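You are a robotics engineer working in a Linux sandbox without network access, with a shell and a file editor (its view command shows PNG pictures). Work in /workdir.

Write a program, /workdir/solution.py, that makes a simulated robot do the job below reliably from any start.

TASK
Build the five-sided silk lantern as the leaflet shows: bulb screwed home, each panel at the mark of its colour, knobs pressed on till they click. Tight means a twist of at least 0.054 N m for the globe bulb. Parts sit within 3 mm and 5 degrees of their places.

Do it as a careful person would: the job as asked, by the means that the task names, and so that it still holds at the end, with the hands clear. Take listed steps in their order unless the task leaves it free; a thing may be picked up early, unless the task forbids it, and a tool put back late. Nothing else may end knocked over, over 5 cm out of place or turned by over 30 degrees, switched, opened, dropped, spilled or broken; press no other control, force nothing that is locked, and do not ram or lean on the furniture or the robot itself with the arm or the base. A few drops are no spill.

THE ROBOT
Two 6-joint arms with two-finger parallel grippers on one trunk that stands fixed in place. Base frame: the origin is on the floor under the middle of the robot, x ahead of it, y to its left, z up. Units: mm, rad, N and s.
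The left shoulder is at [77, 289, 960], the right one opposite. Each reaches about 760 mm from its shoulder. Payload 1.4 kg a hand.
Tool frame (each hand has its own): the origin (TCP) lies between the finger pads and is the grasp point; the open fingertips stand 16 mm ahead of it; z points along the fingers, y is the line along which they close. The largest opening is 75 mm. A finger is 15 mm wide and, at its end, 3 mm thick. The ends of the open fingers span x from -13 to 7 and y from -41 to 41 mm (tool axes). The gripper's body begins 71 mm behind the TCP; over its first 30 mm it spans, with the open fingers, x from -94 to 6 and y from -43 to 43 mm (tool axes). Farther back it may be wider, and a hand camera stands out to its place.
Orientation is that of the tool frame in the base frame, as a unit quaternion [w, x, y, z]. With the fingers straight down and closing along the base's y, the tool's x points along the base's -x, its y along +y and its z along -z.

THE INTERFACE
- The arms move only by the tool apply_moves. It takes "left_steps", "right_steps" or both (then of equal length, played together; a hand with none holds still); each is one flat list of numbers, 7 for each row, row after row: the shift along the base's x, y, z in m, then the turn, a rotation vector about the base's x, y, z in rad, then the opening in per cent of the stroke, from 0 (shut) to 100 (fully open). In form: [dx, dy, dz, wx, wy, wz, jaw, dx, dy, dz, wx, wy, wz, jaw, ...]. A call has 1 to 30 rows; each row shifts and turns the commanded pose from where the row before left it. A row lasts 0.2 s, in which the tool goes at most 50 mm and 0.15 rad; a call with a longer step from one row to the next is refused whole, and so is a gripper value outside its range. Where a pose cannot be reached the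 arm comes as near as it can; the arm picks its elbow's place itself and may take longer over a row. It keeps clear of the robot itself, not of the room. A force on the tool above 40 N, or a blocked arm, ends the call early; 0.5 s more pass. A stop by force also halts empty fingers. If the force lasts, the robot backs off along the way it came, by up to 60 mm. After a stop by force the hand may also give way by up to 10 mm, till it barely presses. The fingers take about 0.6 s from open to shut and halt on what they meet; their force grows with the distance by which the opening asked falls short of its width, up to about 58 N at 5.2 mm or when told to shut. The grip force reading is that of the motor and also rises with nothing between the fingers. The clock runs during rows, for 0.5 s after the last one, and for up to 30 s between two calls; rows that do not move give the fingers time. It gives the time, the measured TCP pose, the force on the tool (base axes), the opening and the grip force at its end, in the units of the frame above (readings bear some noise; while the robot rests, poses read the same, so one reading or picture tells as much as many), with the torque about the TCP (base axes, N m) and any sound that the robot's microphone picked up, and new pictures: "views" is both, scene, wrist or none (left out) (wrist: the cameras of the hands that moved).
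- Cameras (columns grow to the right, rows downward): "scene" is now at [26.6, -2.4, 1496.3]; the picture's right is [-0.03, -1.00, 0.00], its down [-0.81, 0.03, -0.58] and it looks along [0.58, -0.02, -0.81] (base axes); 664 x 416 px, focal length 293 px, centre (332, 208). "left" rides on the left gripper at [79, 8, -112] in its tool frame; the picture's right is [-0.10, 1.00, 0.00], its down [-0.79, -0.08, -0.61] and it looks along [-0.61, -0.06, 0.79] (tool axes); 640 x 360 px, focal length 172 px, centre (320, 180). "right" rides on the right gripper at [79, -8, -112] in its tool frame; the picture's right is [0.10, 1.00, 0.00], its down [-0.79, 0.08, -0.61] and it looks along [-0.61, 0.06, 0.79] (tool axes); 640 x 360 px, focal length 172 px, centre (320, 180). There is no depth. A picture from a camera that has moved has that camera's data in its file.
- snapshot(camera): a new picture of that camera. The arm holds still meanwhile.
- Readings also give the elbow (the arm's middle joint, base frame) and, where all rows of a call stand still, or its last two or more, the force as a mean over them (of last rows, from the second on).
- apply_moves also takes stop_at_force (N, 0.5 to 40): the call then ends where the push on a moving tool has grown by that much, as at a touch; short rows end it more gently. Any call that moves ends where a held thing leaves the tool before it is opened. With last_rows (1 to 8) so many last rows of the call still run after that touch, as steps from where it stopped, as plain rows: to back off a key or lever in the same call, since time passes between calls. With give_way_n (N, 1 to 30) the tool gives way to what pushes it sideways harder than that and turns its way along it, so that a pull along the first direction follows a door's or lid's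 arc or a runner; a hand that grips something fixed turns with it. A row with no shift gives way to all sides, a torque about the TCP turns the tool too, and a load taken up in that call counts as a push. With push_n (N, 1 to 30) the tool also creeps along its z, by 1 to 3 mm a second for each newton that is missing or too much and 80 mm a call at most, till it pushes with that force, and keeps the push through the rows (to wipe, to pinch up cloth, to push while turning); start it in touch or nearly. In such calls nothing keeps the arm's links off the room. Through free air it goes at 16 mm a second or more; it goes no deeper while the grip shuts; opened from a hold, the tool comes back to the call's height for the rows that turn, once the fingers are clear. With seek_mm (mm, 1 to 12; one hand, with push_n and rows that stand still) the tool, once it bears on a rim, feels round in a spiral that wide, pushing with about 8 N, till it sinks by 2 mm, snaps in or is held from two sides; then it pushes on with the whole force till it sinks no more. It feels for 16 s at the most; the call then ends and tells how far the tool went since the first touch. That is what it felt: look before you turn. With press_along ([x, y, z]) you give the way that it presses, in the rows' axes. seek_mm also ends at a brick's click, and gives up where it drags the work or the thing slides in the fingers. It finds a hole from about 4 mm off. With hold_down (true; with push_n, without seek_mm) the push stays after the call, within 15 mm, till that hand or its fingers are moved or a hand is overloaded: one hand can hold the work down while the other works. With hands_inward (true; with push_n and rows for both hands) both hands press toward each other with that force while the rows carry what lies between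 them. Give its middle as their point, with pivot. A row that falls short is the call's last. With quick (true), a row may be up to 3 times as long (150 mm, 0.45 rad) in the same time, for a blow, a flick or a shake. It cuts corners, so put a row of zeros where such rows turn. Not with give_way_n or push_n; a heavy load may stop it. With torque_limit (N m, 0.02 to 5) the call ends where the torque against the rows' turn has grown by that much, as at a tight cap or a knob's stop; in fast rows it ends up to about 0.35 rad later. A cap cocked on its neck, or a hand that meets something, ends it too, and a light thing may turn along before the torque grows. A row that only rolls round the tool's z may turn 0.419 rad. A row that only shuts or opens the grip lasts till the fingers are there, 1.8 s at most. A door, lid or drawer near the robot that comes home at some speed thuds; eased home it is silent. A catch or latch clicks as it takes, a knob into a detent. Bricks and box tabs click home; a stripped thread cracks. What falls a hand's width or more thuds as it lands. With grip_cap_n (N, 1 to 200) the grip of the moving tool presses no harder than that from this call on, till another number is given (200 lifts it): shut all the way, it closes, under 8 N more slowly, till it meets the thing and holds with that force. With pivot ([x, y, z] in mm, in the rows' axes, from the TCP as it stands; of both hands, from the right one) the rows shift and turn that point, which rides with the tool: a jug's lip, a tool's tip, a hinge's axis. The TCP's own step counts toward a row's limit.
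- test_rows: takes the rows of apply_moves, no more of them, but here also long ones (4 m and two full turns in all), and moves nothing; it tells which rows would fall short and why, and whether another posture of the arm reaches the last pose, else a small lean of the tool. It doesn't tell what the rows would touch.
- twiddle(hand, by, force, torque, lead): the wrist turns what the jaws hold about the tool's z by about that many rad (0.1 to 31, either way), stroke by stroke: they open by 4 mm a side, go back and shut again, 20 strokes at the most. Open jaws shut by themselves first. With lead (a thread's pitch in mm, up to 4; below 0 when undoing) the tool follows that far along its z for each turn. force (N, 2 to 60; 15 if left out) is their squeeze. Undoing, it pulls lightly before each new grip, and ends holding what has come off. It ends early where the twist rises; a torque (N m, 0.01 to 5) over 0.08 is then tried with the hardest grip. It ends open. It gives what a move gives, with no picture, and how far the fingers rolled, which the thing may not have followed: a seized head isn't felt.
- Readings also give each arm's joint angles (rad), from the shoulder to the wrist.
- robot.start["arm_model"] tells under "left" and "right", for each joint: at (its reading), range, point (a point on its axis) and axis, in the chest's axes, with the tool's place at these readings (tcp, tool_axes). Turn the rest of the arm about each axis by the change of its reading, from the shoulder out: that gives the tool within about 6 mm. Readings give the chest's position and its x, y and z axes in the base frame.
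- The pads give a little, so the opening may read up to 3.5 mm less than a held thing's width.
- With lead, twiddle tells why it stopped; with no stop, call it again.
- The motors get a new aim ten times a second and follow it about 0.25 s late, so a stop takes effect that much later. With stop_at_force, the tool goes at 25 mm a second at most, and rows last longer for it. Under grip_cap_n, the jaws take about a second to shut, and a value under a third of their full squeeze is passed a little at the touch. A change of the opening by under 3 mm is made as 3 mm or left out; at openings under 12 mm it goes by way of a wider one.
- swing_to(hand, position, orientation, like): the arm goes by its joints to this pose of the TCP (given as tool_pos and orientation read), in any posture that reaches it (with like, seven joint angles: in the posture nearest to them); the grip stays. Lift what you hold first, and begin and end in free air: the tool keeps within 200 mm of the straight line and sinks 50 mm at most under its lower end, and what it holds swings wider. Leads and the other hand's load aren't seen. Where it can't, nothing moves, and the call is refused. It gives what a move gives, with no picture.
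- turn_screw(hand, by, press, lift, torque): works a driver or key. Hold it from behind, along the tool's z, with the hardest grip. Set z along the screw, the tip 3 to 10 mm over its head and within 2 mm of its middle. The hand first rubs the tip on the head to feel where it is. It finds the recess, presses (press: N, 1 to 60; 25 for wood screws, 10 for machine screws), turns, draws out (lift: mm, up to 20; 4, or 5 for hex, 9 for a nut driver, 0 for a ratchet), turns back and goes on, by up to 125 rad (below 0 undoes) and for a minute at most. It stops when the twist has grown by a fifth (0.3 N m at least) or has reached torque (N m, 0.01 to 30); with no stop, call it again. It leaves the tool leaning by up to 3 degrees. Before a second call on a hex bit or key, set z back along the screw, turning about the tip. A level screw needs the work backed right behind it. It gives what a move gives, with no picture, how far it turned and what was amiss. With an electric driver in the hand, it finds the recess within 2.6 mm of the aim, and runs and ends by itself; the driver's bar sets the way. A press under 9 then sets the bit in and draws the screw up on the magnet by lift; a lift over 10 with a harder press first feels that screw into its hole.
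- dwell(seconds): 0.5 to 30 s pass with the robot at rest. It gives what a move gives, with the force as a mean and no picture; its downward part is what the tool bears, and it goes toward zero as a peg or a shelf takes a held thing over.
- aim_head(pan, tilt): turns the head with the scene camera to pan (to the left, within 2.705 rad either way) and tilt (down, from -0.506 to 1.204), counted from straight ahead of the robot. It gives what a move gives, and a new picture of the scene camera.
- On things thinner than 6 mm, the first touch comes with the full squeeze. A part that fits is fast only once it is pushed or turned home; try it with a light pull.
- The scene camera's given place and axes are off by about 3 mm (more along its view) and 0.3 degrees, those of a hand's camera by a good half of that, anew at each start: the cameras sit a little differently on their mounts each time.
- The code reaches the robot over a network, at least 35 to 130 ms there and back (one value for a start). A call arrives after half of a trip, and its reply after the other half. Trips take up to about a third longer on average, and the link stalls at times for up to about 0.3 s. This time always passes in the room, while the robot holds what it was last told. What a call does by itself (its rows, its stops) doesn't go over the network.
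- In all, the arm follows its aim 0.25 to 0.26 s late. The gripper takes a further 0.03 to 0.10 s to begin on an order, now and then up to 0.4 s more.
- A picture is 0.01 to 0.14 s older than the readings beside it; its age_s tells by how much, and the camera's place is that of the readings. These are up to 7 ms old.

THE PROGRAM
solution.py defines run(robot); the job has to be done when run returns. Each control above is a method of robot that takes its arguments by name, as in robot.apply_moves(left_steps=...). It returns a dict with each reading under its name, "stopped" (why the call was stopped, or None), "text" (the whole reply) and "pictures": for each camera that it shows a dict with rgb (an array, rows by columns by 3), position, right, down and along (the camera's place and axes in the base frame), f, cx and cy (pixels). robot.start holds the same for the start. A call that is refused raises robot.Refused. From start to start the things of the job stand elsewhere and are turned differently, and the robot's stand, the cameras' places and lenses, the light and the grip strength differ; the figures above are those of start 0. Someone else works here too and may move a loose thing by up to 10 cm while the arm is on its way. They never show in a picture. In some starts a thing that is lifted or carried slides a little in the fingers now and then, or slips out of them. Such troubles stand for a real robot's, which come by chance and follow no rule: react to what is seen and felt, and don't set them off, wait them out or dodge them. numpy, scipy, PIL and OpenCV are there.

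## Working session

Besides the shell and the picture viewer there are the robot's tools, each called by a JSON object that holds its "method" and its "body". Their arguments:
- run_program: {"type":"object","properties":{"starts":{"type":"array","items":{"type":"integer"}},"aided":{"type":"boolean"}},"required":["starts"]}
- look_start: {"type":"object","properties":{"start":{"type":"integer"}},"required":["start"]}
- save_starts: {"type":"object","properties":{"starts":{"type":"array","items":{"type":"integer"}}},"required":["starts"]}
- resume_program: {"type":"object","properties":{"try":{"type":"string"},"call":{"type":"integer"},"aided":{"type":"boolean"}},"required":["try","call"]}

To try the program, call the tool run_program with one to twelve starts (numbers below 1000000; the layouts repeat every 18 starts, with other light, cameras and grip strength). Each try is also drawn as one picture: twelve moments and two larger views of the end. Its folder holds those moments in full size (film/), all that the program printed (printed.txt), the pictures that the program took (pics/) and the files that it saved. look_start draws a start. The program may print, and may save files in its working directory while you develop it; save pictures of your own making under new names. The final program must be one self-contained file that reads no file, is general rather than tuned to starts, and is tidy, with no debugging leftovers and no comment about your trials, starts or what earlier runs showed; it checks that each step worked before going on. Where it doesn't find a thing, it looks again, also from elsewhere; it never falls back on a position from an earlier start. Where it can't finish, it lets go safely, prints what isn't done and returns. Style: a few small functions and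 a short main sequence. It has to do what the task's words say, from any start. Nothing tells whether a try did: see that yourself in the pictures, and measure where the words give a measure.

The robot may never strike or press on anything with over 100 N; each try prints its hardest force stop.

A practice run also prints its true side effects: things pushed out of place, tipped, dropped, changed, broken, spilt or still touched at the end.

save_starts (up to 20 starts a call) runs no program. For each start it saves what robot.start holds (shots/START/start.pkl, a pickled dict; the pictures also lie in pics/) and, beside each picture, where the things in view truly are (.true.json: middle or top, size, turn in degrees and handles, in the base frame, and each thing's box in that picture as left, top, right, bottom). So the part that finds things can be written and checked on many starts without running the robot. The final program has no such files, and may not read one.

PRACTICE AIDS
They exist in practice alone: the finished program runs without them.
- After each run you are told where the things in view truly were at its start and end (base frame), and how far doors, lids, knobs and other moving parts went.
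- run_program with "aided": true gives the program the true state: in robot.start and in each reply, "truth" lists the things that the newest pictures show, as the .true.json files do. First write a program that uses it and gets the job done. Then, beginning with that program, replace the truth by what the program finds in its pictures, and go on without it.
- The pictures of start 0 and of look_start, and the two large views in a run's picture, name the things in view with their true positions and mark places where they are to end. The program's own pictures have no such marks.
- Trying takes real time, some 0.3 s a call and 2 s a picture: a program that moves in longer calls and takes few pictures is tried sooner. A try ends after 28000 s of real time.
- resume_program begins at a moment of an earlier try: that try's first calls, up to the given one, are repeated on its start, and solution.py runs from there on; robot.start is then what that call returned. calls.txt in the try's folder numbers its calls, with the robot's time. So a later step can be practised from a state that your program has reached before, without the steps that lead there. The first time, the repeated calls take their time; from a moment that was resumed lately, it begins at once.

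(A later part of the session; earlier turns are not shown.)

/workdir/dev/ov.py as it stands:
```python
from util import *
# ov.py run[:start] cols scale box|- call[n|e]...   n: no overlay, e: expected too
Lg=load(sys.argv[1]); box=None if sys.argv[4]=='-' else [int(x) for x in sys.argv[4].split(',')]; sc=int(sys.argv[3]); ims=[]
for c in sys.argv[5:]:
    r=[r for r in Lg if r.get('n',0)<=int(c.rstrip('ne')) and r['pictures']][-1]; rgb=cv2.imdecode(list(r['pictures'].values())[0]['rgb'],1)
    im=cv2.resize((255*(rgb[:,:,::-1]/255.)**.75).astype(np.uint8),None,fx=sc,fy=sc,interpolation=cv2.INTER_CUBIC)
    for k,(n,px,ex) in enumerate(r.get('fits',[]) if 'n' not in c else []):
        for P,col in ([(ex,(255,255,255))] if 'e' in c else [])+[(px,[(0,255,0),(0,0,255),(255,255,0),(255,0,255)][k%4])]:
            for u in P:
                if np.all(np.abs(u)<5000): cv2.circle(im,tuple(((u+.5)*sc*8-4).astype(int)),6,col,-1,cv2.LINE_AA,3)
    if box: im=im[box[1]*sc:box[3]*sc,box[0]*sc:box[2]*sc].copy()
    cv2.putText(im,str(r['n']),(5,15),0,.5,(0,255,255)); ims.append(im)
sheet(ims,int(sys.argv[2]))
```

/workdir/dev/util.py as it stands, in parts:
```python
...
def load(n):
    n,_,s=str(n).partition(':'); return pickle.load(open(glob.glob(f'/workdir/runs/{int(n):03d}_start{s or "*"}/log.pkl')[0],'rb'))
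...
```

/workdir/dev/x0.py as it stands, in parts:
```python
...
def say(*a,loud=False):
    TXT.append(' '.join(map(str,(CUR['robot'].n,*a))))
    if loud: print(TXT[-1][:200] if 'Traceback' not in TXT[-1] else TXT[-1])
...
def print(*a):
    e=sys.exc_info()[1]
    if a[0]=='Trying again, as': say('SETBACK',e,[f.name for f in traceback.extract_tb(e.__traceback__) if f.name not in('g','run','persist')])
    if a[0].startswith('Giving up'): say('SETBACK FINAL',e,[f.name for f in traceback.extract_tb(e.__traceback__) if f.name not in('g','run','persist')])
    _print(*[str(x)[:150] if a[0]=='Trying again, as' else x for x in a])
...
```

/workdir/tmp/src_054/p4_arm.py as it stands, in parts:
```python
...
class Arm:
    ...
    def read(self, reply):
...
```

```bash
cd /workdir/dev; cat util.py; cat b7.py; ps aux | grep -v "ps aux" | tail -8; df -h /workdir | tail -1; ls -lat ../tmp | head
```

```text
import sys,glob,pickle,os,json,time
_src=''.join(open(f).read() for f in sorted(glob.glob('/workdir/src/p*.py')))
exec(compile(_src,'src','exec'))
np.set_printoptions(precision=2,suppress=True,linewidth=180)
def overlay(pic,items,sc=3,box=None,gamma=0.7,rad=6):
    im=cv2.resize((255*(pic.rgb[:,:,::-1]/255.)**gamma).astype(np.uint8),None,fx=sc,fy=sc,interpolation=cv2.INTER_CUBIC)
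    for k,P in enumerate(items):
        if isinstance(P,tuple): P=P[0].outline(P[1],pic.eye,P[2] if len(P)>2 else ())[0]
        for u in pic.pixels(np.array(P,float).reshape(-1,3)):
            if np.all(np.abs(u)<5000): cv2.circle(im,tuple(((u+.5)*sc*8-4).astype(int)),rad,[(0,255,0),(0,0,255),(255,255,0),(255,0,255)][k%4],-1,cv2.LINE_AA,3)
    if box is not None: box=[int(max(b,0)) for b in box]; im=im[box[1]*sc:box[3]*sc,box[0]*sc:box[2]*sc]
    return im
def sheet(ims,cols,name='/workdir/tmp/a.png'):
    H=max(i.shape[0] for i in ims); W=max(i.shape[1] for i in ims); rows=(len(ims)+cols-1)//cols
    g=np.zeros((rows*H,cols*W,3),np.uint8)
    for k,i in enumerate(ims): g[k//cols*H:k//cols*H+i.shape[0],k%cols*W:k%cols*W+i.shape[1]]=i
    cv2.imwrite(name,g)
def load(n):
    n,_,s=str(n).partition(':'); return pickle.load(open(glob.glob(f'/workdir/runs/{int(n):03d}_start{s or "*"}/log.pkl')[0],'rb'))
def truth_base(t): return upright(t['centre'],rad(t['yaw']+90))@shift(-10.13,0,-30)
def shots(n):
    out=[]
    last={}
    for r in load(n):
        last.update({k:v for k,v in r.items() if k.endswith('opening')})
        if 'cam' in r:
            p=Picture(r['pictures'][r['arm']]); p.pose=r['cam']; p.r=r; p.tool=r['tool']; p.occ=gripper_shape(last[r['arm']+'_opening']).solids(r['tool'],1.0); out.append(p)
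    return out
def fitparams(fn,par,views,free,reaches=(3,2,1.5,1.5,1.2,1.2),sig=(3,3,3,2,2,2),verbose=True):
    """views: list of [pic, pose, others]; poses are refitted (weak prior); par dict; free names"""
    n=len(free); exp=[v[1].copy() for v in views]
    for reach in reaches:
        H=np.eye(n)*1e-2; g=np.zeros(n); keepers=[]; tot=0; ok=0; ss=0
        S=fn(**par); Sd=[fn(**{**par,k:par[k]+1e-3}) for k in free]
        for v,e in zip(views,exp):
            pic,P,oth=v; pts,tan,lay=S.outline(P,pic.eye,oth); px,nr=pic.outward(pts,tan); keep=pic.contains(px)
            D=[]
            for s in Sd:
                p2=s.outline(P,pic.eye,oth)[0]
                if len(p2)!=len(pts):
                    from scipy.spatial import cKDTree; p2=p2[cKDTree(p2).query(pts)[1]]
                D.append((((pic.pixels(p2)-px)*nr).sum(1)/1e-3).clip(-20,20))
            D=np.array(D).T[keep]
            f=Fit.__new__(Fit); f.pose=P; A,gap,ql,_=f.measure(pic,oth,S,reach); A=A[:,:6]
            w=(ql>0.08)/(1+(gap/(0.4*reach))**2)**2/0.25
            pr=np.linalg.inv(spread(sig)); Hpp=A.T*w@A+pr; bp=A.T@(w*gap)+pr@twist_to(P,e); Hpd=A.T*w@D
            Hi=np.linalg.inv(Hpp); H+=D.T*w@D-Hpd.T@Hi@Hpd; g+=D.T@(w*gap)-Hpd.T@Hi@bp; keepers.append((Hi,bp,Hpd))
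            good=(ql>0.08)&(np.abs(gap)<0.6); tot+=len(gap); ok+=good.sum(); ss+=(gap[good]**2).sum()
        d=np.linalg.solve(H,g)
        for k,x in zip(free,d): par[k]+=x
        for v,(Hi,bp,Hpd) in zip(views,keepers): v[1]=nudged(v[1],Hi@(bp-Hpd@d))
    if verbose: print({k:(round(float(par[k]),2),round(float(s),2)) for k,s in zip(free,np.sqrt(np.diag(np.linalg.inv(H))))},ok,tot,round((ss/max(ok,1))**.5,2))
    return par
def probe(pic,pts):
    px=pic.pixels(np.array(pts,float)).round().astype(int); return np.array(tones(cv2.blur(pic.rgb,(3,3))[px[:,1],px[:,0]])).T

def picture_of(r,cam=None):
    d=dict(list(r['pictures'].values())[0]); d['rgb']=cv2.imdecode(d['rgb'],1); p=Picture(d)
    if cam is not None: p.pose=cam
    return p
def cases(run,key=''):
    for r in load(run):
        for c in r.get('refit',[]):
            if key in c['tag']:
                get=lambda n: globals()[n] if isinstance(n,str) else globals()[n[0]][n[1]]
                yield dict(c,n=r['n'],pic=picture_of(r,c['cam']),shape=Group(*[(get(n),at) for n,at in c['members']]),others=[o.astype(float) for o in c['others']],truth=r.get('truth'))
if os.path.exists('/workdir/tmp/a.png'): os.remove('/workdir/tmp/a.png')
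def ck_room(run,tag):
    import io,zlib,base64
    L=load(run); st=[r['ck'][tag] for r in L if tag in r.get('ck',{})][-1]
    named={k:v for k,v in globals().items() if isinstance(v,(Shape,Kind))}; named.update({('PANELS',c):s for c,s in PANELS.items()}); named.update(robot=None,reply=None,none=None)
    class U(pickle.Unpickler):
        def persistent_load(s,k): return globals()[k[1]] if k[0]=='class' else named[k]
    return U(io.BytesIO(zlib.decompress(base64.b85decode(st[1])))).load()
from util import *
L=load(sys.argv[1]); a,b=int(sys.argv[2]),int(sys.argv[3])
for r in L:
    if a<=r['n']<=b and 'left_tool_pos' in r:
        f=r.get('follow'); arm=f['arm'] if f else 'left'
        print(r['n'],r['call'],arm,r[arm+'_tool_pos'],'F',r[arm+'_wrist_force'],'o',r[arm+'_opening'],np.degrees(np.array(r[arm+'_joint angles'])[JOINTS]).round(),(r['stopped'] or '')[:30])
        if f and len(f['goal'])<9: print('      goals',[np.degrees(q).round().astype(int).tolist() for q in f['goal'][::2]])
root     16403  0.0  0.0      0     0 ?        I    07:04   0:00 [kworker/1:2-cgroup_pidlist_destroy]
root     16481  0.0  0.0      0     0 ?        I    07:17   0:00 [kworker/0:0-virtio_vsock]
root     16482  0.0  0.0      0     0 ?        I    07:22   0:00 [kworker/u8:0-ext4-rsv-conversion]
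root     16493  0.0  0.0      0     0 ?        I    07:24   0:00 [kworker/0:1-cgroup_pidlist_destroy]
root     16764  0.0  0.0      0     0 ?        I    07:29   0:00 [kworker/1:0-cgroup_pidlist_destroy]
agent    16819  0.0  0.0   6000  3228 ?        S    07:30   0:00 bash /dev/fd/3
agent    16820  0.0  0.0   5740  2740 ?        S    07:30   0:00 bash /dev/fd/3
agent    16826  0.0  0.0   7696  3296 ?        S    07:30   0:00 tail -8
/dev/vda        252G   11G   71G  14% /
total 78892
drwxr-xr-x 12 agent agent     4096 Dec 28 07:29 .
-rw-r--r--  1 agent agent  2100208 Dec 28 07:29 c.png
-rw-r--r--  1 agent agent  2354973 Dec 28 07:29 b.png
-rw-r--r--  1 agent agent      858 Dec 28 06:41 say.txt
-rw-r--r--  1 agent agent  3976892 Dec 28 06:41 log.pkl
drwxr-xr-x  2 agent agent     4096 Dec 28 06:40 src_054
-rw-r--r--  1 agent agent     2636 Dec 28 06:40 d1.txt
-rw-r--r--  1 agent agent     2547 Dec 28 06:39 d2.txt
drwxr-xr-x  2 agent agent     4096 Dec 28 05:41 src_052
```

```bash
cd /workdir/dev; python ov.py 54:88 3 2 160,40,480,300 59 69 72 73 77 78 94 95 98
```

```text
(no output)
```

View /workdir/tmp/a.png

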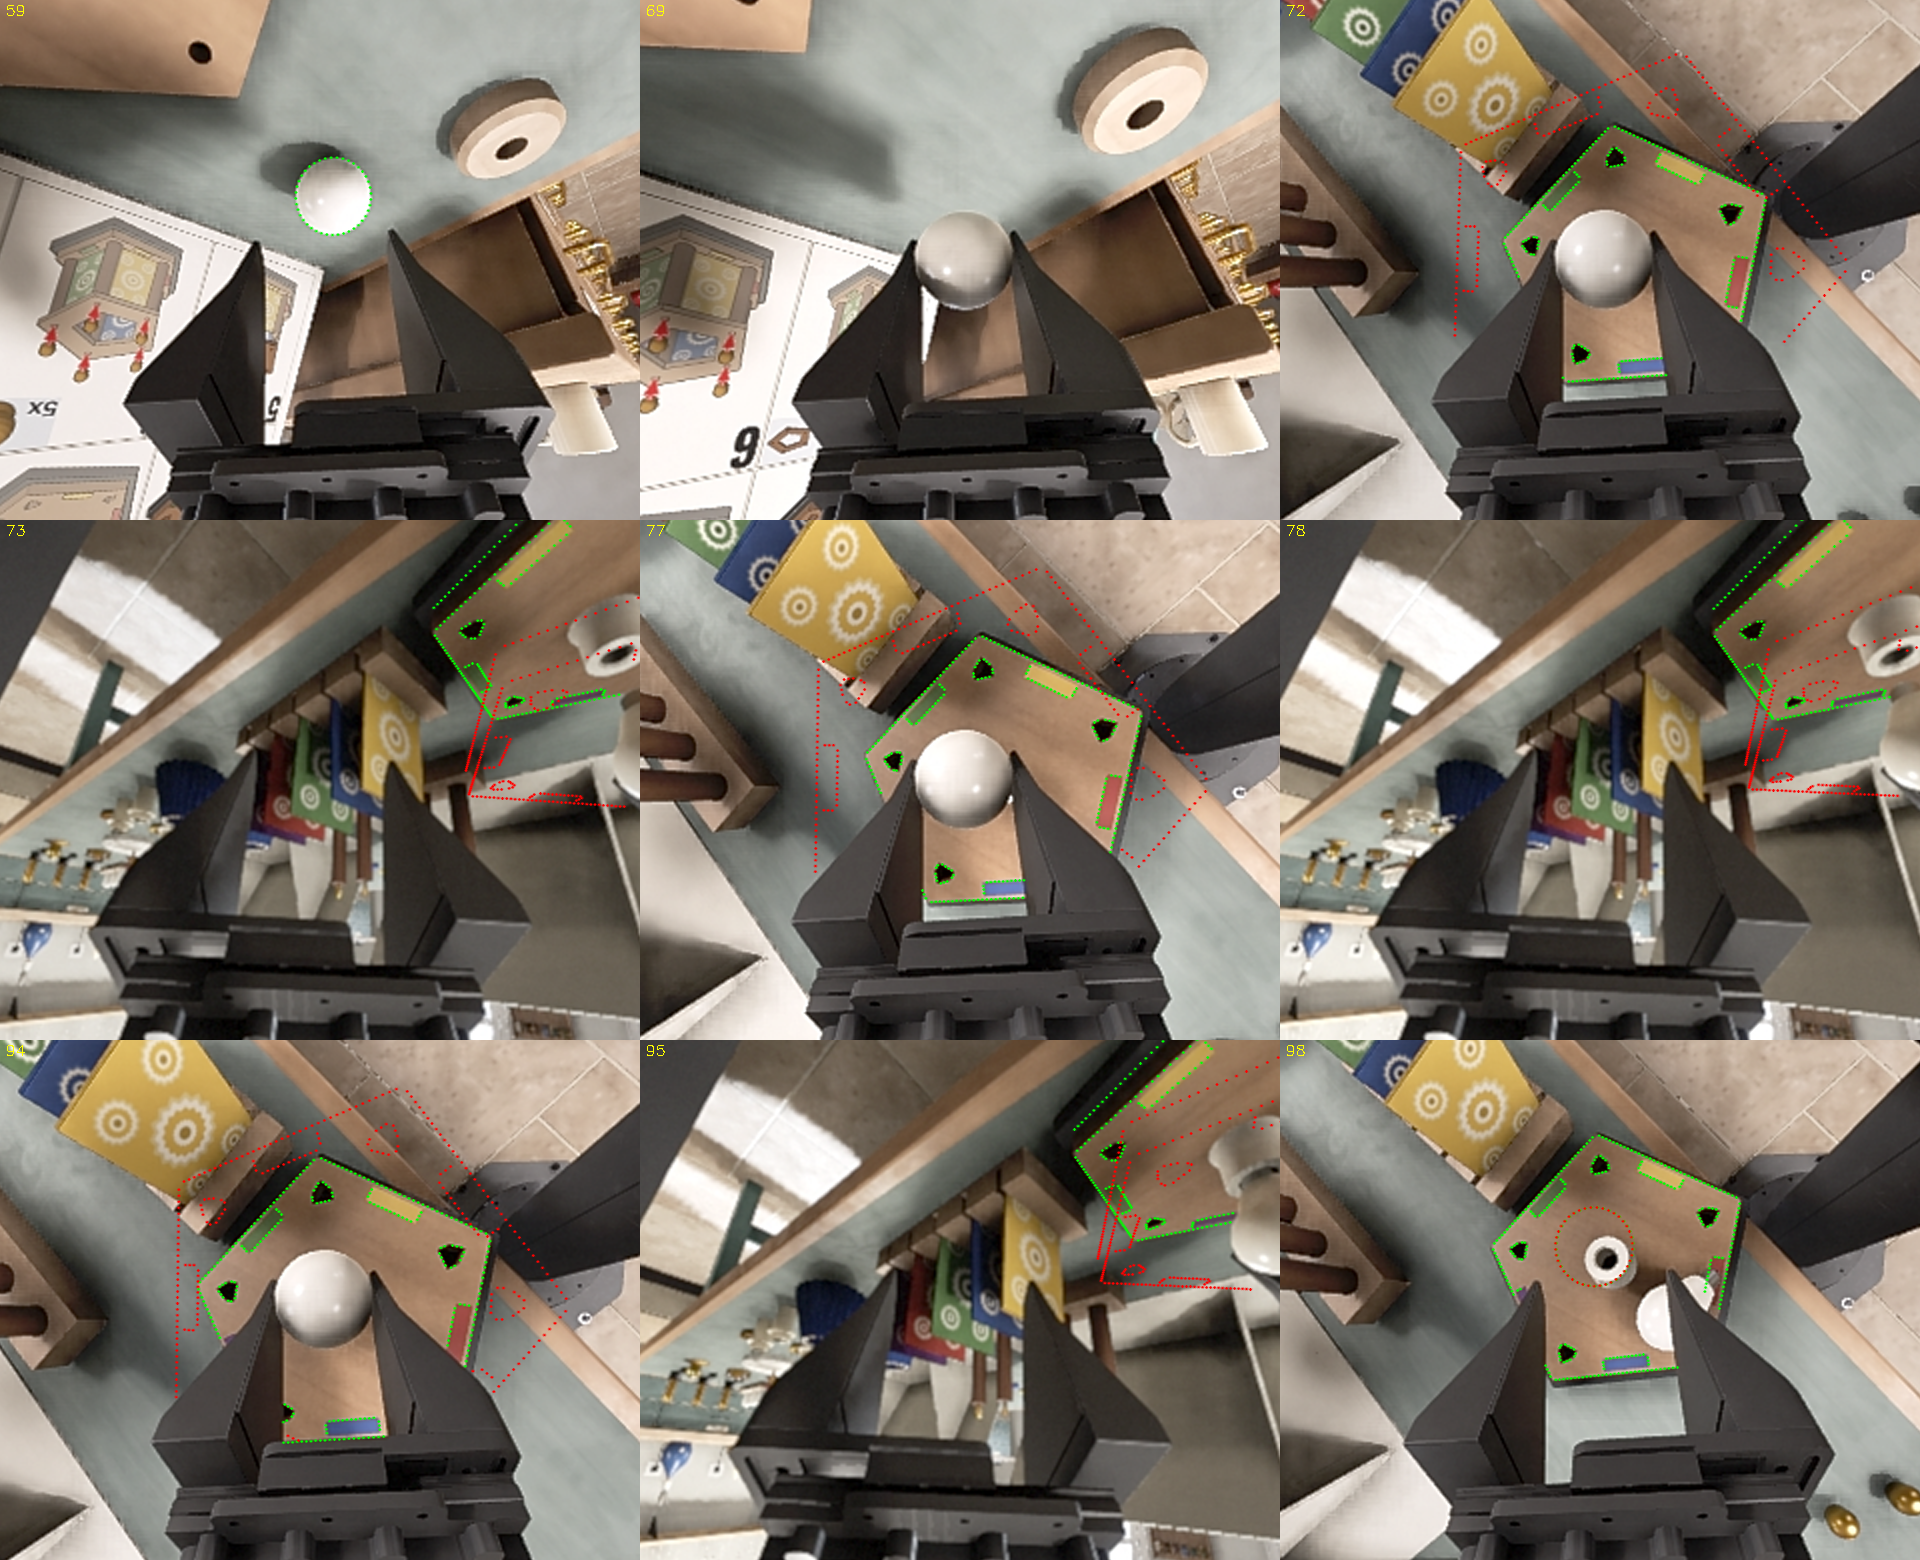

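```bash
cd /workdir/dev; cat > a95.py <<'E'
from util import *
L=load('54:88')
for r in L:
    if 48<=r['n']<=101 and r.get('truth'):
        for t in r['truth']:
            if 'bulb' in t['name'] and r['pictures']: print(r['n'],list(r['pictures']),{k:v for k,v in t.items() if k not in('name','box','size')})
E
python a95.py; python ov.py 54:88 3 3 420,20,640,230 73n 78n 95n; cp ../tmp/a.png ../tmp/b.png; python ov.py 54:88 3 1 - 55 57 62
```

```text
49 ['right'] {'centre': [548.0, 346.0, 756.0], 'yaw': 94.0, 'tilt': 70, 'foot_top_z': [721.0, 790.0]}
52 ['scene'] {'centre': [548.0, 346.0, 756.0], 'yaw': 94.0, 'tilt': 70, 'foot_top_z': [721.0, 790.0]}
53 ['scene'] {'centre': [548.0, 346.0, 756.0], 'yaw': 94.0, 'tilt': 70, 'foot_top_z': [721.0, 790.0]}
55 ['left'] {'centre': [548.0, 346.0, 756.0], 'yaw': 94.0, 'tilt': 70, 'foot_top_z': [721.0, 790.0]}
57 ['left'] {'centre': [548.0, 346.0, 756.0], 'yaw': 94.0, 'tilt': 70, 'foot_top_z': [721.0, 790.0]}
59 ['left'] {'centre': [548.0, 346.0, 756.0], 'yaw': 94.0, 'tilt': 70, 'foot_top_z': [721.0, 790.0]}
62 ['left'] {'centre': [548.0, 346.0, 756.0], 'yaw': 94.0, 'tilt': 70, 'foot_top_z': [721.0, 790.0]}
69 ['left'] {'centre': [545.0, 347.0, 801.0], 'yaw': 93.0, 'tilt': 70, 'foot_top_z': [766.0, 835.0]}
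72 ['left'] {'centre': [372.0, -104.0, 853.0], 'yaw': 77.0, 'tilt': 9, 'foot_top_z': [817.0, 888.0]}
73 ['right'] {'centre': [372.0, -104.0, 853.0], 'yaw': 77.0, 'tilt': 9, 'foot_top_z': [817.0, 888.0]}
77 ['left'] {'centre': [375.0, -107.0, 844.0], 'yaw': 78.0, 'tilt': 10, 'foot_top_z': [808.0, 880.0]}
78 ['right'] {'centre': [375.0, -107.0, 844.0], 'yaw': 78.0, 'tilt': 10, 'foot_top_z': [808.0, 879.0]}
94 ['left'] {'centre': [366.0, -107.0, 826.0], 'yaw': 77.0, 'tilt': 8, 'foot_top_z': [791.0, 861.0]}
95 ['right'] {'centre': [366.0, -107.0, 826.0], 'yaw': 77.0, 'tilt': 8, 'foot_top_z': [791.0, 861.0]}
98 ['left'] {'centre': [353.0, -53.0, 791.0], 'yaw': -87.0, 'tilt': 69, 'foot_top_z': [760.0, 821.0]}
101 ['right'] {'centre': [353.0, -53.0, 791.0], 'yaw': -87.0, 'tilt': 69, 'foot_top_z': [760.0, 821.0]}
```

View /workdir/tmp/b.png

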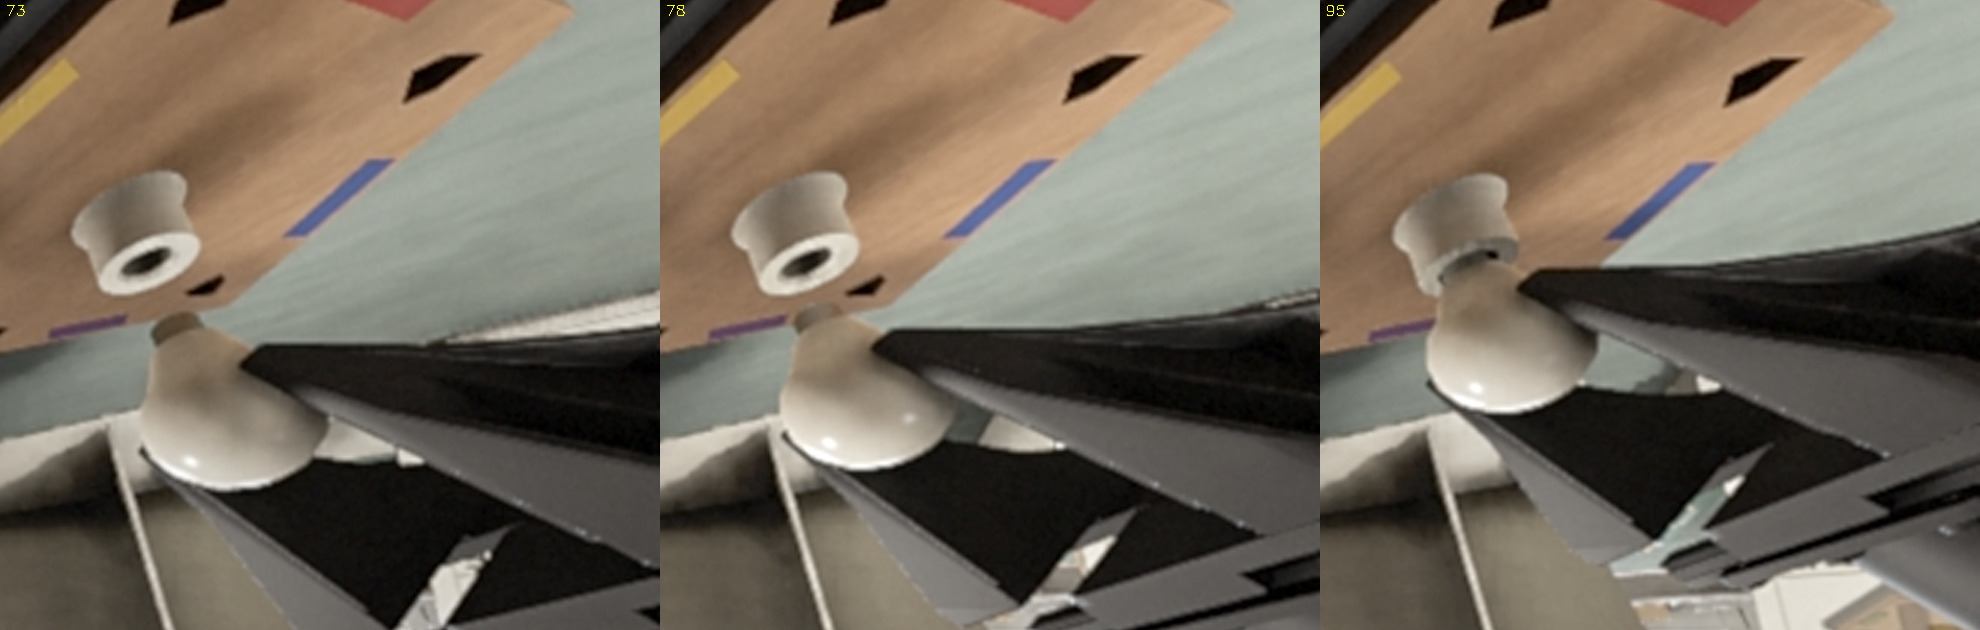

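View /workdir/tmp/a.png

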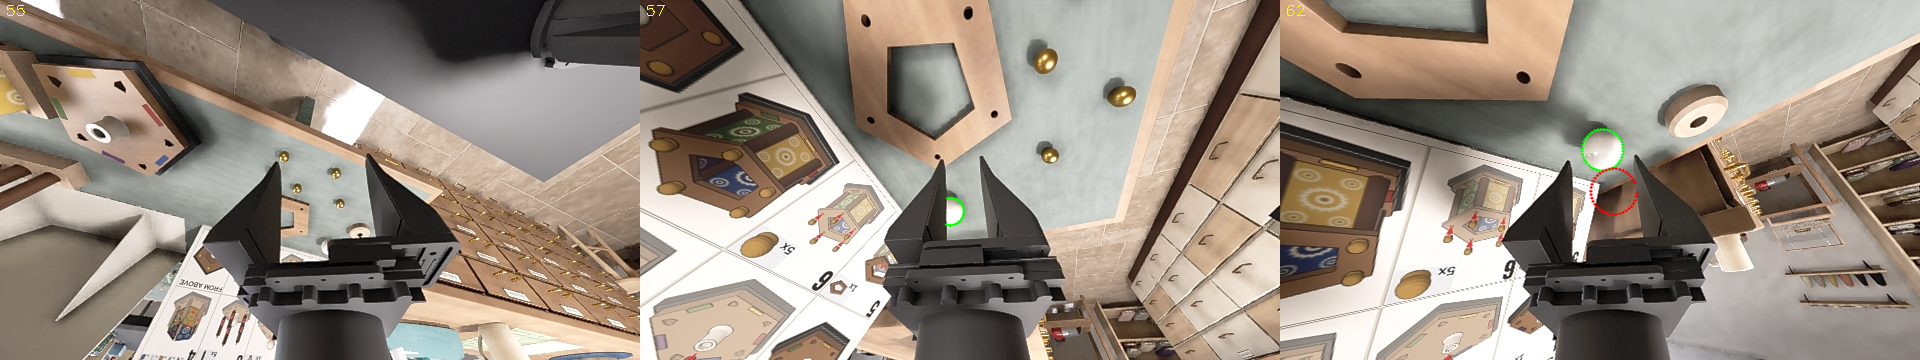

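```bash
cd /workdir; cat src/p7_plan.py src/p6_survey.py; grep -h -B12 "SETBACK the .* arm was stopped: stopped in row .*left the tool" runs/04[0-9]_start*/say.txt runs/05*_start*/say.txt | grep -E "TAKE|HOLDING|SETBACK the" | cut -c1-60 | head -80
```

```text
# ---------------------------------------------------------------- choosing an arm and a grasp

STAND_OFF, CLOSE, HOVER, DETOUR = 55.0, 38.0, 28.0, 2.5
Move = namedtuple("Move", "cost arm grasp start end")


def in_lantern(pose):
    return pose[2, 3] > TABLE + DECK - 3


def in_hand(room, part):
    return any(arm.held is part for arm in room.arms)


def lift_from(pose, kind):
    """How far a part has to rise to come clear of where it stands."""
    return kind.entry + 8 if in_lantern(pose) else kind.lift


def holding_costs(room, arm, part, poses, grasps):
    """How awkward it is to take or leave a part, for each of its poses and each grasp; the trunk should not hide it."""
    kind, tools, lift = part.kind, poses[:, None] @ grasps, lift_from(poses[0], part.kind)
    eyes = place(tools @ shift(z=-CLOSE), arm.mount[:3, 3])
    costs = 3.0 * hidden(eyes.reshape(-1, 3), poses[0, :3, 3], TRUNK.solids(np.eye(4))).reshape(tools.shape[:2])
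    yielding = [panel for panel in room.panels if kind is SILKS and not panel.seated]
    for poses, opening, most in ((raised(tools, lift), kind.width, np.inf), (tools, kind.opening, np.inf),
                                 (tools, kind.width, np.inf), (tools @ shift(z=-STAND_OFF), kind.opening, np.inf),
                                 (raised(tools, lift + 20), kind.width, 3.0)):
        fair = np.isfinite(costs)
        costs[fair] += np.minimum(room.cost(arm, poses[fair], opening, but=[part, *yielding]), most) / 4
    return costs


def best_move(room, part, start, ends):
    """The least awkward way to take a part from its pose to one of the ends in one grasp, or in the one it is held in."""
    moves, kind, holders = [], part.kind, [arm for arm in room.arms if arm.held is part and start is part.pose]
    ends = (np.reshape(ends, (-1, 1, 4, 4)) @ kind.turns).reshape(-1, 4, 4)
    for arm in holders or [arm for arm in room.arms if arm.held in (None, part)]:
        grasps = inv(arm.hold)[None] if holders else kind.grasps
        picks = np.zeros((1, 1)) if holders else holding_costs(room, arm, part, start @ kind.turns, grasps)
        puts = holding_costs(room, arm, part, ends, grasps)
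        costs = picks.min(0) + puts.min(0)
        k = costs.argmin()
        moves.append(Move(costs[k], arm, grasps[k], start @ kind.turns[picks[:, k].argmin()], ends[puts[:, k].argmin()]))
    return min(moves, key=lambda move: move.cost)


def vacant(room, host, seats):
    taken = [thing.pose[:3, 3] for thing in room.things if thing.seated]
    return [at for at in seats if np.linalg.norm(taken - (host.pose @ at)[:3, 3], axis=1).min() > 6]


def stops(room, part, toppled=False):
    """Poses in which a part can be left to be taken anew: a panel between other posts, a post turned where it stands,
    anything else on open table between the arms."""
    if part.kind is SILKS:
        return [room.base.pose @ at for at in vacant(room, room.base, [side(k) for k in range(5)])]
    if part.kind is POSTS:
        return [part.pose @ turn(2, rad(angle)) for angle in (-90, -60, 60, 90) if part.on]
    points, chosen = box_corners(range(230, 580, 20), range(-160, 500, 20), [TABLE]), []
    gaps = table_gaps(room, points, [part]) - np.ptp(part.shape.corners) / 2
    costs = np.hypot(points[:, 0], np.abs(points[:, 1]) + 300) - 4 * np.minimum(gaps, 45)
    for k in costs.argsort():
        if gaps[k] > 10 and all(np.linalg.norm(points[k] - other) > 90 for other in chosen):
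            chosen.append(points[k])
    rest = AWAY @ LYING_KNOB if toppled else part.unfound[0]
    rest = shift(*-place(rest, np.mean(part.shape.corners, 0))[:2]) @ rest
    return [upright((*point[:2], 0), rad(yaw)) @ rest
            for point in chosen[:4] for yaw in range(0, 360, 60 if rest[2, 2] < 0.9 else 360)]


def next_move(room, part, seats):
    """The move to a seat if one grasp will do, else the move to a stop on the way.

    A knob that has toppled, or may have on its pin, is stood on the table first, and a grasp that has failed time and
    again is given up."""
    toppled = part.kind is KNOBS and part.pose[2, 2] < 0.5
    to_table = toppled or part.kind is KNOBS and part.on is not None and room.setbacks > 1
    seats = stops(room, part) if to_table else seats
    direct = best_move(room, part, part.pose, seats)
    ways = [(direct.cost + 10 * (in_hand(room, part) and room.setbacks % 4 == 3), direct)]
    for stop in stops(room, part, toppled) if ways[0][0] > DETOUR + 1 else []:
        first = best_move(room, part, part.pose, stop)
        ways.append((DETOUR + first.cost + best_move(room, part, stop, seats).cost, first))
    cost, move = min(ways, key=lambda way: way[0])
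    if cost == np.inf:
        raise Setback("no grasp takes the %s to its place" % part.name, None if move.arm.held else part)
    return move, move is direct and not to_table


def imagine(room, gone, added):
    """The room without some things and with some others, to plan in."""
    then = copy.copy(room)
    then.things = [thing for thing in room.things if thing not in gone] + added
    return then


def crowded(room, pose):
    """The knobs that the finished lantern, in this pose, would keep the hands from."""
    then = imagine(room, room.things, [Thing("lantern", LANTERN, pose)])
    return [knob for knob in room.knobs if near(knob.pose, pose, 260, 360) and all(
        holding_costs(then, arm, knob, knob.pose @ KNOBS.turns, KNOBS.grasps).min() > 0.7 for arm in room.arms)]


def mark(room, panel):
    return side(room.marks.index(panel.name.split()[0]))


def panel_costs(room, pose):
    """How awkward it would be to set each panel, with the base in this pose and the posts in it."""
    then = imagine(room, room.posts, [Thing("post", POST, pose @ corner(k)) for k in range(5)])
    return [best_move(then, panel, panel.pose, pose @ mark(room, panel)).cost for panel in room.panels]


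def slides(room, facing):
    """Costs and ends of the free slides that leave the base at this angle to the right shoulder, best first.

    The right arm should reach all the base's sides, and the left all its corners."""
    here, shares = room.base.pose[:3, 3], np.linspace(0.2, 1, 9)
    edge = np.vstack([np.linspace(*polygon(5, 106)[[k - 1, k]], 9) for k in range(5)])
    points = box_corners(range(280, 560, 8), range(-220, 120, 8), [TABLE])
    points = np.r_[[here], points[table_gaps(room, points, [room.base]) > 65]]
    right, left = (np.linalg.norm(points[:, :2] - shoulder(side)[:2], axis=1) for side in (-1, 1))
    costs = np.maximum(right - 345, 0) + 0.7 * np.maximum(left - 510, 0) + 0.1 * np.linalg.norm(points - here, axis=1)
    for point, cost in zip(points[costs.argsort()], np.sort(costs)):
        swing = wrapped(heading(shoulder(-1) - point) + facing - heading(room.base.pose[:3, 0]))
        if abs(swing) < rad(105):
            poses = np.array([nudged(room.base.pose, share * np.r_[point - here, 0, 0, swing]) for share in shares])
            gaps = table_gaps(room, place(poses, edge), [room.base], overhang=20).min(1)
            if np.all(gaps > 12 * shares):
                yield cost / 50 + abs(swing), poses[-1]


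def work_place(room):
    """Where the base is best slid to. An arm cannot lean towards a side that lies square to it, so none may."""
    def awkwardness(option):
        cost, pose = option
        panels = [panel_costs(room, pose @ turn(2, rad(off))) for off in (-3, 0, 3)]
        return cost + np.minimum(panels, 12).sum() / 2 + len(crowded(room, pose))

    options = [(6.0, room.base.pose)]
    for k, angle in itertools.product(range(5), (-25.5, -20, 20, 25.5)):
        options += itertools.islice(slides(room, k * FIFTH + rad(angle)), 1)
    return min(options, key=awkwardness)[1]
# ---------------------------------------------------------------- finding the parts

AWAY = upright((5000, 0, TABLE))
CLEAR = {"base": 0.25, "ring": 0.35, "panel rack": 0.05, "post rack": 0.12, "bulb": 0.25, "holder": 0.12, "knob": 0.27}
WARY = 1.5
Find = namedtuple("Find", "clarity pose")


def stock(room):
    """Enter all the things of the job, as yet far away."""
    room.base = room.add("base", BASE, AWAY, FIRM, BASES)
    room.ring = room.add("ring", RING, AWAY, kind=RINGS)
    rack = room.add("panel rack", PANEL_RACK, AWAY)
    room.panels = [room.add("panel", PANELS["silk"], AWAY @ slot, (0.5, 1, 0.3, 3, 0.2, 1), SILKS, rack) for slot in PANEL_SLOTS]
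    rack = room.add("post rack", POST_RACK, AWAY)
    room.posts = [room.add("post", POST, AWAY @ bore, (1, 1, 0.3, 2, 2, 1), POSTS, rack) for bore in POST_BORES]
    room.bulb = room.add("bulb", BULB, AWAY @ LYING_BULB, (5, 5, 0.2, 0.1, 0.5, 8), BULBS)
    room.holder = room.add("holder", HOLDER, AWAY)
    room.knobs = [room.add("knob", KNOB, AWAY, (4, 4, 0.1, 0.05, 0.05, 6), KNOBS) for _ in range(5)]


def missing(room):
    return [thing for thing in room.things if thing.on is None and thing.pose[0, 3] > 2000]


def head_picture(room, pan=0.0, tilt=1.0):
    for arm in room.arms:
        room.park(arm)
    return Picture(room.robot.aim_head(pan=pan, tilt=tilt)["pictures"]["scene"])


def best_fit(picture, shape, poses, others=(), blanks=(), play=(5, 5, 0.1, 0.05, 0.05, 4)):
    """The best pose near any of these, and how clearly the shape shows there; places that drew a blank count for less."""
    found = [Find(0.0, AWAY)]
    for pose in poses:
        fit = locate(picture, others, shape, pose, spread(play), 0.7, 2)
        outline = shape.outline(fit.pose, picture.eye, others)
        clarity = fit.share * scores(picture, outline, fit.pose[:3, 3], np.zeros((1, 6)), (1.5, 2.5))[0]
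        found.append(Find(clarity * 0.7 ** sum(near(fit.pose, blank, 12, 360) for blank in blanks), fit.pose))
    return max(found, key=lambda find: find.clarity)


def find_table(room, picture):
    """Find the leaflet, and from it the table's corner and the furniture."""
    cells = [upright((x, y, TABLE), rad(yaw)) for x in range(350, 900, 100) for y in range(50, 750, 100)
             for yaw in range(-18, 19, 6)]
    leaflet = best_fit(picture, LEAFLET, scan(picture, LEAFLET, cells, 10)[:4]).pose
    room.table = locate(picture, TRUNK.solids(np.eye(4), 5), TABLE_TOP, leaflet @ shift(-342, 25), spread((12, 15, 0.1, 0.05, 0.05, 2))).pose
    room.furniture += [Thing("leaflet", LEAFLET_STAND, leaflet), Thing("furniture", furniture_shape(), room.table)]


def table_gaps(room, points, but=(), overhang=0.0):
    """How far points on the table are from its edges and from other things."""
    x, y, _ = np.moveaxis(place(inv(room.table), points), -1, 0)
    gaps = [thing.shape.distance(thing.pose, points + 8 * UP) for thing in room.things + room.furniture if thing not in but]
    return np.min([*gaps, x + 22 + overhang, 18 - y], 0)


def spot(room, thing, picture):
    """Search the free and open part of the work place for a thing."""
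    def allowed(cell, shifts):
        middles = place(cell, np.mean(thing.shape.corners, 0)) + shifts
        return (table_gaps(room, middles * [1, 1, 0] + TABLE * UP, family) > 12) & ~hidden(middles, picture.eye, known)

    rest = shift(*-thing.pose[:2, 3]) @ thing.pose
    yaws = range(0, 360, 12) if rest[2, 2] < 0.9 else [0] if thing.shape in (KNOB, HOLDER) else range(-35, 36, 7)
    family = room.family(thing)
    known = room.solids(*family, *[other for other in room.things if other.root in missing(room)], grow=5)
    shape, others = room.whole(thing), room.solids(*family) + TRUNK.solids(np.eye(4))
    cells = [upright(place(room.table, (x, y, -TABLE)), rad(yaw)) @ rest
             for x in range(30, 400, 100) for y in range(-30, -1000, -100) for yaw in yaws]
    step = 4 if np.ptp(thing.shape.corners) < 100 else 8
    return best_fit(picture, shape, scan(picture, shape, cells, step, others, allowed)[:5], others, room.blanks)


def believe(room, thing, find, caution=1.0):
    """Take a find for the thing's place if it is clear enough."""
    clear = find.clarity > caution * CLEAR[thing.name]
    if clear and not near(find.pose, thing.pose, 10, 4):
        room.move(thing, find.pose)
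    return clear


def colour_votes(room, arm, thing, patch):
    """How much the open part of a patch of points on a thing looks like each of the five colours."""
    picture, points = arm.look(), place(thing.pose, patch)
    pixels = picture.pixels(points[~hidden(points, picture.eye, room.solids(thing, grow=1.5))])
    return np.array([picture.likeness(LAYER[colour], pixels).sum() for colour in COLOURS]) / max(len(pixels), 10)


def matched(votes):
    """A different colour for each of five patches."""
    merits = {order: np.sqrt(votes)[range(5), order].sum() for order in itertools.permutations(range(5))}
    second, best = sorted(merits, key=merits.get)[-2:]
    if merits[best] < merits[second] + 0.25:
        raise Setback("the colours are not clear")
    return [COLOURS[k] for k in best]


def survey(room):
    """Find the furniture and the loose things; the base and the racks have to be known before the hands go near."""
    picture = head_picture(room)
    if not room.things:
        find_table(room, picture)
        stock(room)
    for thing in missing(room):
        if not believe(room, thing, spot(room, thing, picture)) and thing.name in ("base", "panel rack", "post rack"):
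            search(room, thing)


504 TAKE ring left cost 0.2 lean 10 10 [456.9 239.0 740.1]
518 SETBACK the left arm was stopped: stopped in row 5 (left
550 TAKE knob left cost 0.6 lean 10 10 [316.0 219.9 740.0]
566 SETBACK the left arm was stopped: stopped in row 11 (lef
629 TAKE knob right cost 0.6 lean 10 10 [299.0 66.6 739.8]
647 SETBACK the right arm was stopped: stopped in row 6 (rig
294 TAKE post right cost 0.2 lean 20 20 [554.3 -435.1 758.5]
305 SETBACK the right arm was stopped: stopped in row 6 (rig
503 TAKE ring right cost 0.4 lean 10 10 [501.3 96.6 740.1]
512 SETBACK the right arm was stopped: stopped in row 5 (rig
678 TAKE knob right cost 0.6 lean 0 0 [346.2 76.1 740.1]
700 SETBACK the right arm was stopped: stopped in row 7 (rig
725 TAKE knob left cost 0.6 lean 0 1 [240.7 234.6 740.0]
741 SETBACK the left arm was stopped: stopped in row 10 (lef
761 TAKE knob left cost 3.5 lean 41 40 [264.9 151.9 748.6]
779 SETBACK the left arm was stopped: stopped in row 11 (lef
481 TAKE ring left cost 0.3 lean 20 20 [445.4 201.2 740.1]
495 SETBACK the left arm was stopped: stopped in row 5 (left
620 TAKE knob right cost 0.5 lean 0 0 [319.8 125.1 740.1]
641 SETBACK the right arm was stopped: stopped in row 7 (rig
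28 SETBACK the right arm was stopped: stopped in row 7 (righ
49 SETBACK the right arm was stopped: stopped in row 8 (righ
66 SETBACK the right arm was stopped: stopped in row 11 (rig
72 SETBACK the base is not where it was ['place_base', 'drag
90 SETBACK the right arm was stopped: stopped in row 11 (rig
279 TAKE post right cost 0.2 lean 10 10 [443.8 -201.6 758.2]
287 SETBACK the right arm was stopped: stopped in row 6 (rig
```

```bash
cd /workdir/dev; cat > a96.py <<'E'
import glob,re,sys
rows=[]
for f in sorted(glob.glob('../runs/04[6-9]_start*/say.txt')+glob.glob('../runs/05*_start*/say.txt')):
    L=open(f).read().split('\n'); cur=None
    for l in L:
        m=re.match(r'(\d+) (TAKE|HOLDING) (knob) (\w+) cost ([\d.]+) lean (\d+) (\d+)',l)
        if m or 'CHECKPOINT' in l or 'TAKE' in l:
            if cur and cur['aim']: rows.append(cur)
            cur=dict(f=f.split('/')[2],n=int(m[1]),arm=m[4],cost=float(m[5]),lean=int(m[7]),aim=[],bear=[],snap=False,sb='',glide=[],settle=[]) if m else None
        elif cur:
            v=re.findall(r'-?\d+\.\d',l)
            if ' aimed ' in l and abs(float(v[0]))<30: cur['aim'].append([float(x) for x in v[:3]])
            if ' settle ' in l and abs(float(v[0]))<30: cur['settle'].append([float(x) for x in v[:3]])
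            if ' bear ' in l: cur['bear'].append([float(x) for x in v[:3]+v[8:9]])
            if 'snap' in l: cur['snap']=True
            if 'SETBACK' in l: cur['sb']+=l.split('SETBACK')[1][:30]
import pickle,numpy as np
pickle.dump(rows,open('../tmp/knobrows.pkl','wb'))
for arm in('left','right'):
  for lean in (0,10,20,30,40,50):
    R=[r for r in rows if r['arm']==arm and abs(r['lean']-lean)<=5]
    if R: print(arm,lean,len(R),'snap',sum(r['snap'] for r in R),'pecks %.2f'%np.mean([len(r['aim']) for r in R]),'first height',np.percentile([r['aim'][0][2] for r in R],[0,10,50,90]).round(1),'Fmax',np.percentile([max([b[3] for b in r['bear']] or [0]) for r in R],[10,50,90,100]).round(1))
for r in rows:
    if not r['snap'] or len(r['aim'])>2: print(r['f'],r['n'],r['arm'],r['cost'],r['lean'],r['snap'],r['aim'][:3],r['sb'][:70])
E
python a96.py
```

```text
left 0 14 snap 14 pecks 1.14 first height [ 6.8  9.1 14.  15.8] Fmax [14.4 15.2 16.8 17.9]
left 10 23 snap 23 pecks 1.17 first height [ 8.4  8.6  9.9 13.8] Fmax [14.8 15.9 16.9 18.7]
left 20 35 snap 35 pecks 1.09 first height [ 6.2  7.7  9.4 13.8] Fmax [14.5 15.7 17.1 18.3]
left 30 10 snap 9 pecks 1.10 first height [ 4.9  5.5  9.4 15. ] Fmax [15.1 15.6 19.8 25.7]
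left 40 1 snap 1 pecks 1.00 first height [13.8 13.8 13.8 13.8] Fmax [15.8 15.8 15.8 15.8]
right 0 40 snap 35 pecks 1.68 first height [ 9.4 11.8 13.8 16. ] Fmax [14.4 16.  21.3 24.8]
right 10 30 snap 29 pecks 1.40 first height [ 8.6  9.7 13.8 17. ] Fmax [13.4 15.  16.9 24.9]
right 20 12 snap 9 pecks 2.08 first height [-118.9   10.2   14.2   15.8] Fmax [ 0.4 15.8 16.6 19.2]
right 30 4 snap 4 pecks 2.00 first height [17.4 17.6 18.4 19. ] Fmax [15.6 16.3 16.8 16.9]
048_start20 604 right 0.5 0 True [[0.8, 0.5, 13.0], [0.4, -2.2, 17.9], [2.0, -0.3, 35.3]] 
048_start29 626 right 0.6 1 True [[1.2, -0.9, 14.6], [1.1, 0.5, 12.8], [0.4, -0.2, 36.3]] 
048_start29 756 right 1.5 20 False [[0.1, 2.8, 9.9], [-0.2, 2.2, 9.7], [-1.2, -1.0, 38.8]]  the knob does not go in ['set no grasp takes the knob to it FINAL no 
052_start52 747 right 0.6 1 False [[1.1, 1.0, 16.7]]  the knob is not home ['set_kn
053_start55 616 right 0.6 1 True [[-2.0, -0.8, 13.2], [-1.2, -1.7, 17.0], [2.9, 0.4, 35.7]] 
053_start64 592 right 0.5 0 False [[0.3, -0.7, 17.0]]  the knob is not home ['set_kn
053_start64 672 right 0.9 0 False [[0.1, -1.3, 9.4]]  the knob is not home ['set_kn
053_start64 703 right 1.8 0 False [[0.1, -0.1, 14.0]]  the knob is not home ['set_kn
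053_start64 732 right 1.6 1 False [[-0.1, -1.1, 16.4], [-0.5, 0.9, 11.8], [0.9, 0.6, 37.6]]  the knob is not home ['set_kn
053_start64 867 right 1.2 10 False [[-0.2, 0.1, 12.8], [-0.6, 0.5, 10.2], [0.0, 1.1, 35.5]]  the knob is not home ['set_kn
054_start72 947 right 1.3 30 True [[-0.8, 2.3, 19.1], [-0.7, -0.3, 11.1], [0.3, 0.2, 36.0]] 
054_start90 755 left 1.4 30 False [[-7.9, 2.1, 4.9]]  the knob is not home ['set_kn
054_start90 891 right 0.9 19 False [[-0.5, 0.4, 14.5]]  nothing bears the knob ['set_
054_start90 940 right 0.4 20 False [[-18.9, 300.5, -118.9]] 
```

```bash
cd /workdir/dev; cat > a97.py <<'E'
import glob,re,pickle
for f in sorted(glob.glob('../runs/05*_start*/say.txt')):
    L=open(f).read().split('\n'); on=False; last=None; take=''; out=[]
    for l in L:
        if 'TAKE bulb' in l: take=' '.join(l.split()[3:9]); on=True; k=0
        if on and ' aimed ' in l: last=l; k+=1
        if on and ('see bulb' in l and last): 
            n=int(last.split()[0]); out.append((take,k,n,' '.join(last.split()[2:8]),' '.join(l.split()[4:5]))); on=False; last=None
    if out:
        Lg=pickle.load(open(f.replace('say.txt','log.pkl'),'rb'))
        for take,k,n,a,s in out:
            t=[t for r in Lg if r['n']<=n and r.get('truth') for t in r['truth'] if 'bulb' in t['name']]
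            print(f.split('/')[2],take,'aims',k,a,s,'tilt',t[-1]['tilt'] if t else None,t[-1]['centre'][2] if t else None)
E
python a97.py
```

```text
050_start1 left cost 0.8 lean 24 50 aims 2 [0.6 0.1 1.6 -0.3 -1.1 0.4] 41/0.73 tilt 0 824.0
050_start13 left cost 0.8 lean 39 40 aims 2 [-0.4 -1.6 0.4 -1.6 0.8 -0.4] 40/0.70 tilt 0 824.0
050_start29 left cost 0.6 lean 30 40 aims 2 [1.0 0.7 1.9 -0.1 -1.4 1.5] 42/0.71 tilt 0 824.0
050_start4 left cost 0.6 lean 33 40 aims 2 [2.7 -0.1 2.0 0.3 -2.5 0.5] 40/0.71 tilt 0 824.0
052_start36 left cost 0.9 lean 33 50 aims 2 [-2.1 0.1 1.6 0.3 2.4 -2.1] 30/0.53 tilt 0 824.0
052_start41 right cost 0.5 lean 31 40 aims 2 [-0.0 -0.2 2.0 -0.1 -0.0 0.4] 40/0.98 tilt 0 824.0
052_start44 left cost 0.6 lean 31 40 aims 2 [0.0 0.5 2.0 0.9 0.1 0.8] 41/1.00 tilt 0 824.0
052_start47 left cost 0.6 lean 30 40 aims 2 [0.6 1.5 3.1 1.4 -1.9 -0.9] 37/0.65 tilt 0 824.0
052_start48 left cost 0.9 lean 33 50 aims 8 [58.9 -165.4 -18.5 -75.1 -31.0 -89.7] 46/0.81 tilt 62 782.0
052_start48 left cost 0.9 lean 42 30 aims 2 [1.1 -0.2 1.8 -0.2 -1.5 1.2] 35/0.85 tilt 0 824.0
052_start50 left cost 0.7 lean 24 50 aims 2 [-2.3 0.6 0.9 0.6 2.7 2.9] 38/0.67 tilt 0 824.0
052_start52 left cost 0.6 lean 30 40 aims 2 [1.7 0.1 1.6 -0.2 -2.0 -1.2] 39/0.95 tilt 0 824.0
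053_start54 left cost 0.7 lean 24 50 aims 2 [-0.3 0.6 1.1 0.5 0.5 1.9] 30/0.53 tilt 0 824.0
053_start55 left cost 0.9 lean 33 50 aims 2 [2.2 0.9 0.8 1.6 -2.7 -1.6] 44/0.79 tilt 0 824.0
053_start57 left cost 0.8 lean 40 30 aims 2 [1.1 0.5 1.6 -0.0 -1.6 0.6] 40/0.98 tilt 0 824.0
053_start58 right cost 0.5 lean 40 30 aims 2 [0.4 0.3 1.6 -0.2 -0.7 0.9] 37/0.90 tilt 0 824.0
053_start60 left cost 0.7 lean 33 40 aims 2 [-0.4 1.2 1.4 0.9 0.4 -0.9] 39/0.70 tilt 0 824.0
053_start61 left cost 0.6 lean 42 30 aims 2 [-0.5 0.8 1.3 0.8 1.0 0.4] 36/0.88 tilt 0 824.0
053_start63 left cost 0.8 lean 24 50 aims 2 [3.4 1.2 1.0 2.1 -3.3 0.7] 37/0.66 tilt 0 824.0
053_start64 left cost 0.6 lean 30 40 aims 2 [0.8 -0.5 1.4 -0.4 -0.5 -1.0] 38/0.93 tilt 0 824.0
053_start66 left cost 0.9 lean 33 50 aims 3 [3.2 -1.2 0.7 -1.2 -3.6 -2.1] 55/0.89 tilt 0 824.0
053_start67 left cost 0.8 lean 39 40 aims 2 [1.9 0.9 0.8 2.0 -2.4 -1.6] 36/0.63 tilt 0 824.0
053_start69 left cost 1.2 lean 10 60 aims 3 [0.4 0.1 1.9 0.4 1.1 -0.4] 35/0.61 tilt 0 824.0
053_start71 left cost 0.5 lean 31 40 aims 2 [-1.3 -0.0 1.7 0.4 2.1 0.1] 38/0.67 tilt 0 824.0
054_start72 left cost 0.9 lean 33 50 aims 2 [0.2 0.8 1.6 1.4 0.3 -1.2] 25/0.44 tilt 0 824.0
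054_start73 left cost 0.9 lean 33 50 aims 2 [4.1 2.0 0.5 3.1 -4.3 -0.4] 41/0.73 tilt 0 824.0
054_start74 left cost 0.7 lean 42 30 aims 2 [1.0 0.8 1.1 0.4 -0.5 1.0] 41/1.00 tilt 0 824.0
054_start76 left cost 0.5 lean 30 40 aims 2 [0.8 1.6 1.1 2.3 -1.0 -0.2] 34/0.61 tilt 0 824.0
054_start77 right cost 0.6 lean 32 40 aims 2 [0.0 -0.1 1.6 -0.2 -0.3 -0.2] 40/0.98 tilt 0 824.0
054_start80 left cost 0.6 lean 31 40 aims 2 [0.8 -1.5 2.5 -0.2 0.9 0.1] 40/0.98 tilt 5 825.0
054_start83 left cost 0.6 lean 30 40 aims 2 [2.4 0.4 0.6 1.0 -3.4 2.4] 59/0.98 tilt 0 824.0
054_start84 left cost 0.9 lean 33 50 aims 2 [0.0 -3.8 2.6 -1.6 2.1 1.4] 54/0.89 tilt 6 826.0
054_start86 left cost 0.8 lean 24 50 aims 2 [-1.9 0.7 0.4 0.2 2.6 1.2] 46/0.81 tilt 0 824.0
054_start88 left cost 0.7 lean 31 40 aims 2 [-1.8 5.3 2.8 1.4 0.7 -0.2] 7/0.17 tilt 8 826.0
054_start89 left cost 0.5 lean 30 40 aims 2 [-1.4 2.2 1.6 1.4 1.0 -0.7] 35/0.62 tilt 0 824.0
054_start90 left cost 0.9 lean 33 50 aims 2 [-4.4 -0.5 1.3 -0.3 5.9 -1.6] 26/0.46 tilt 0 824.0
```

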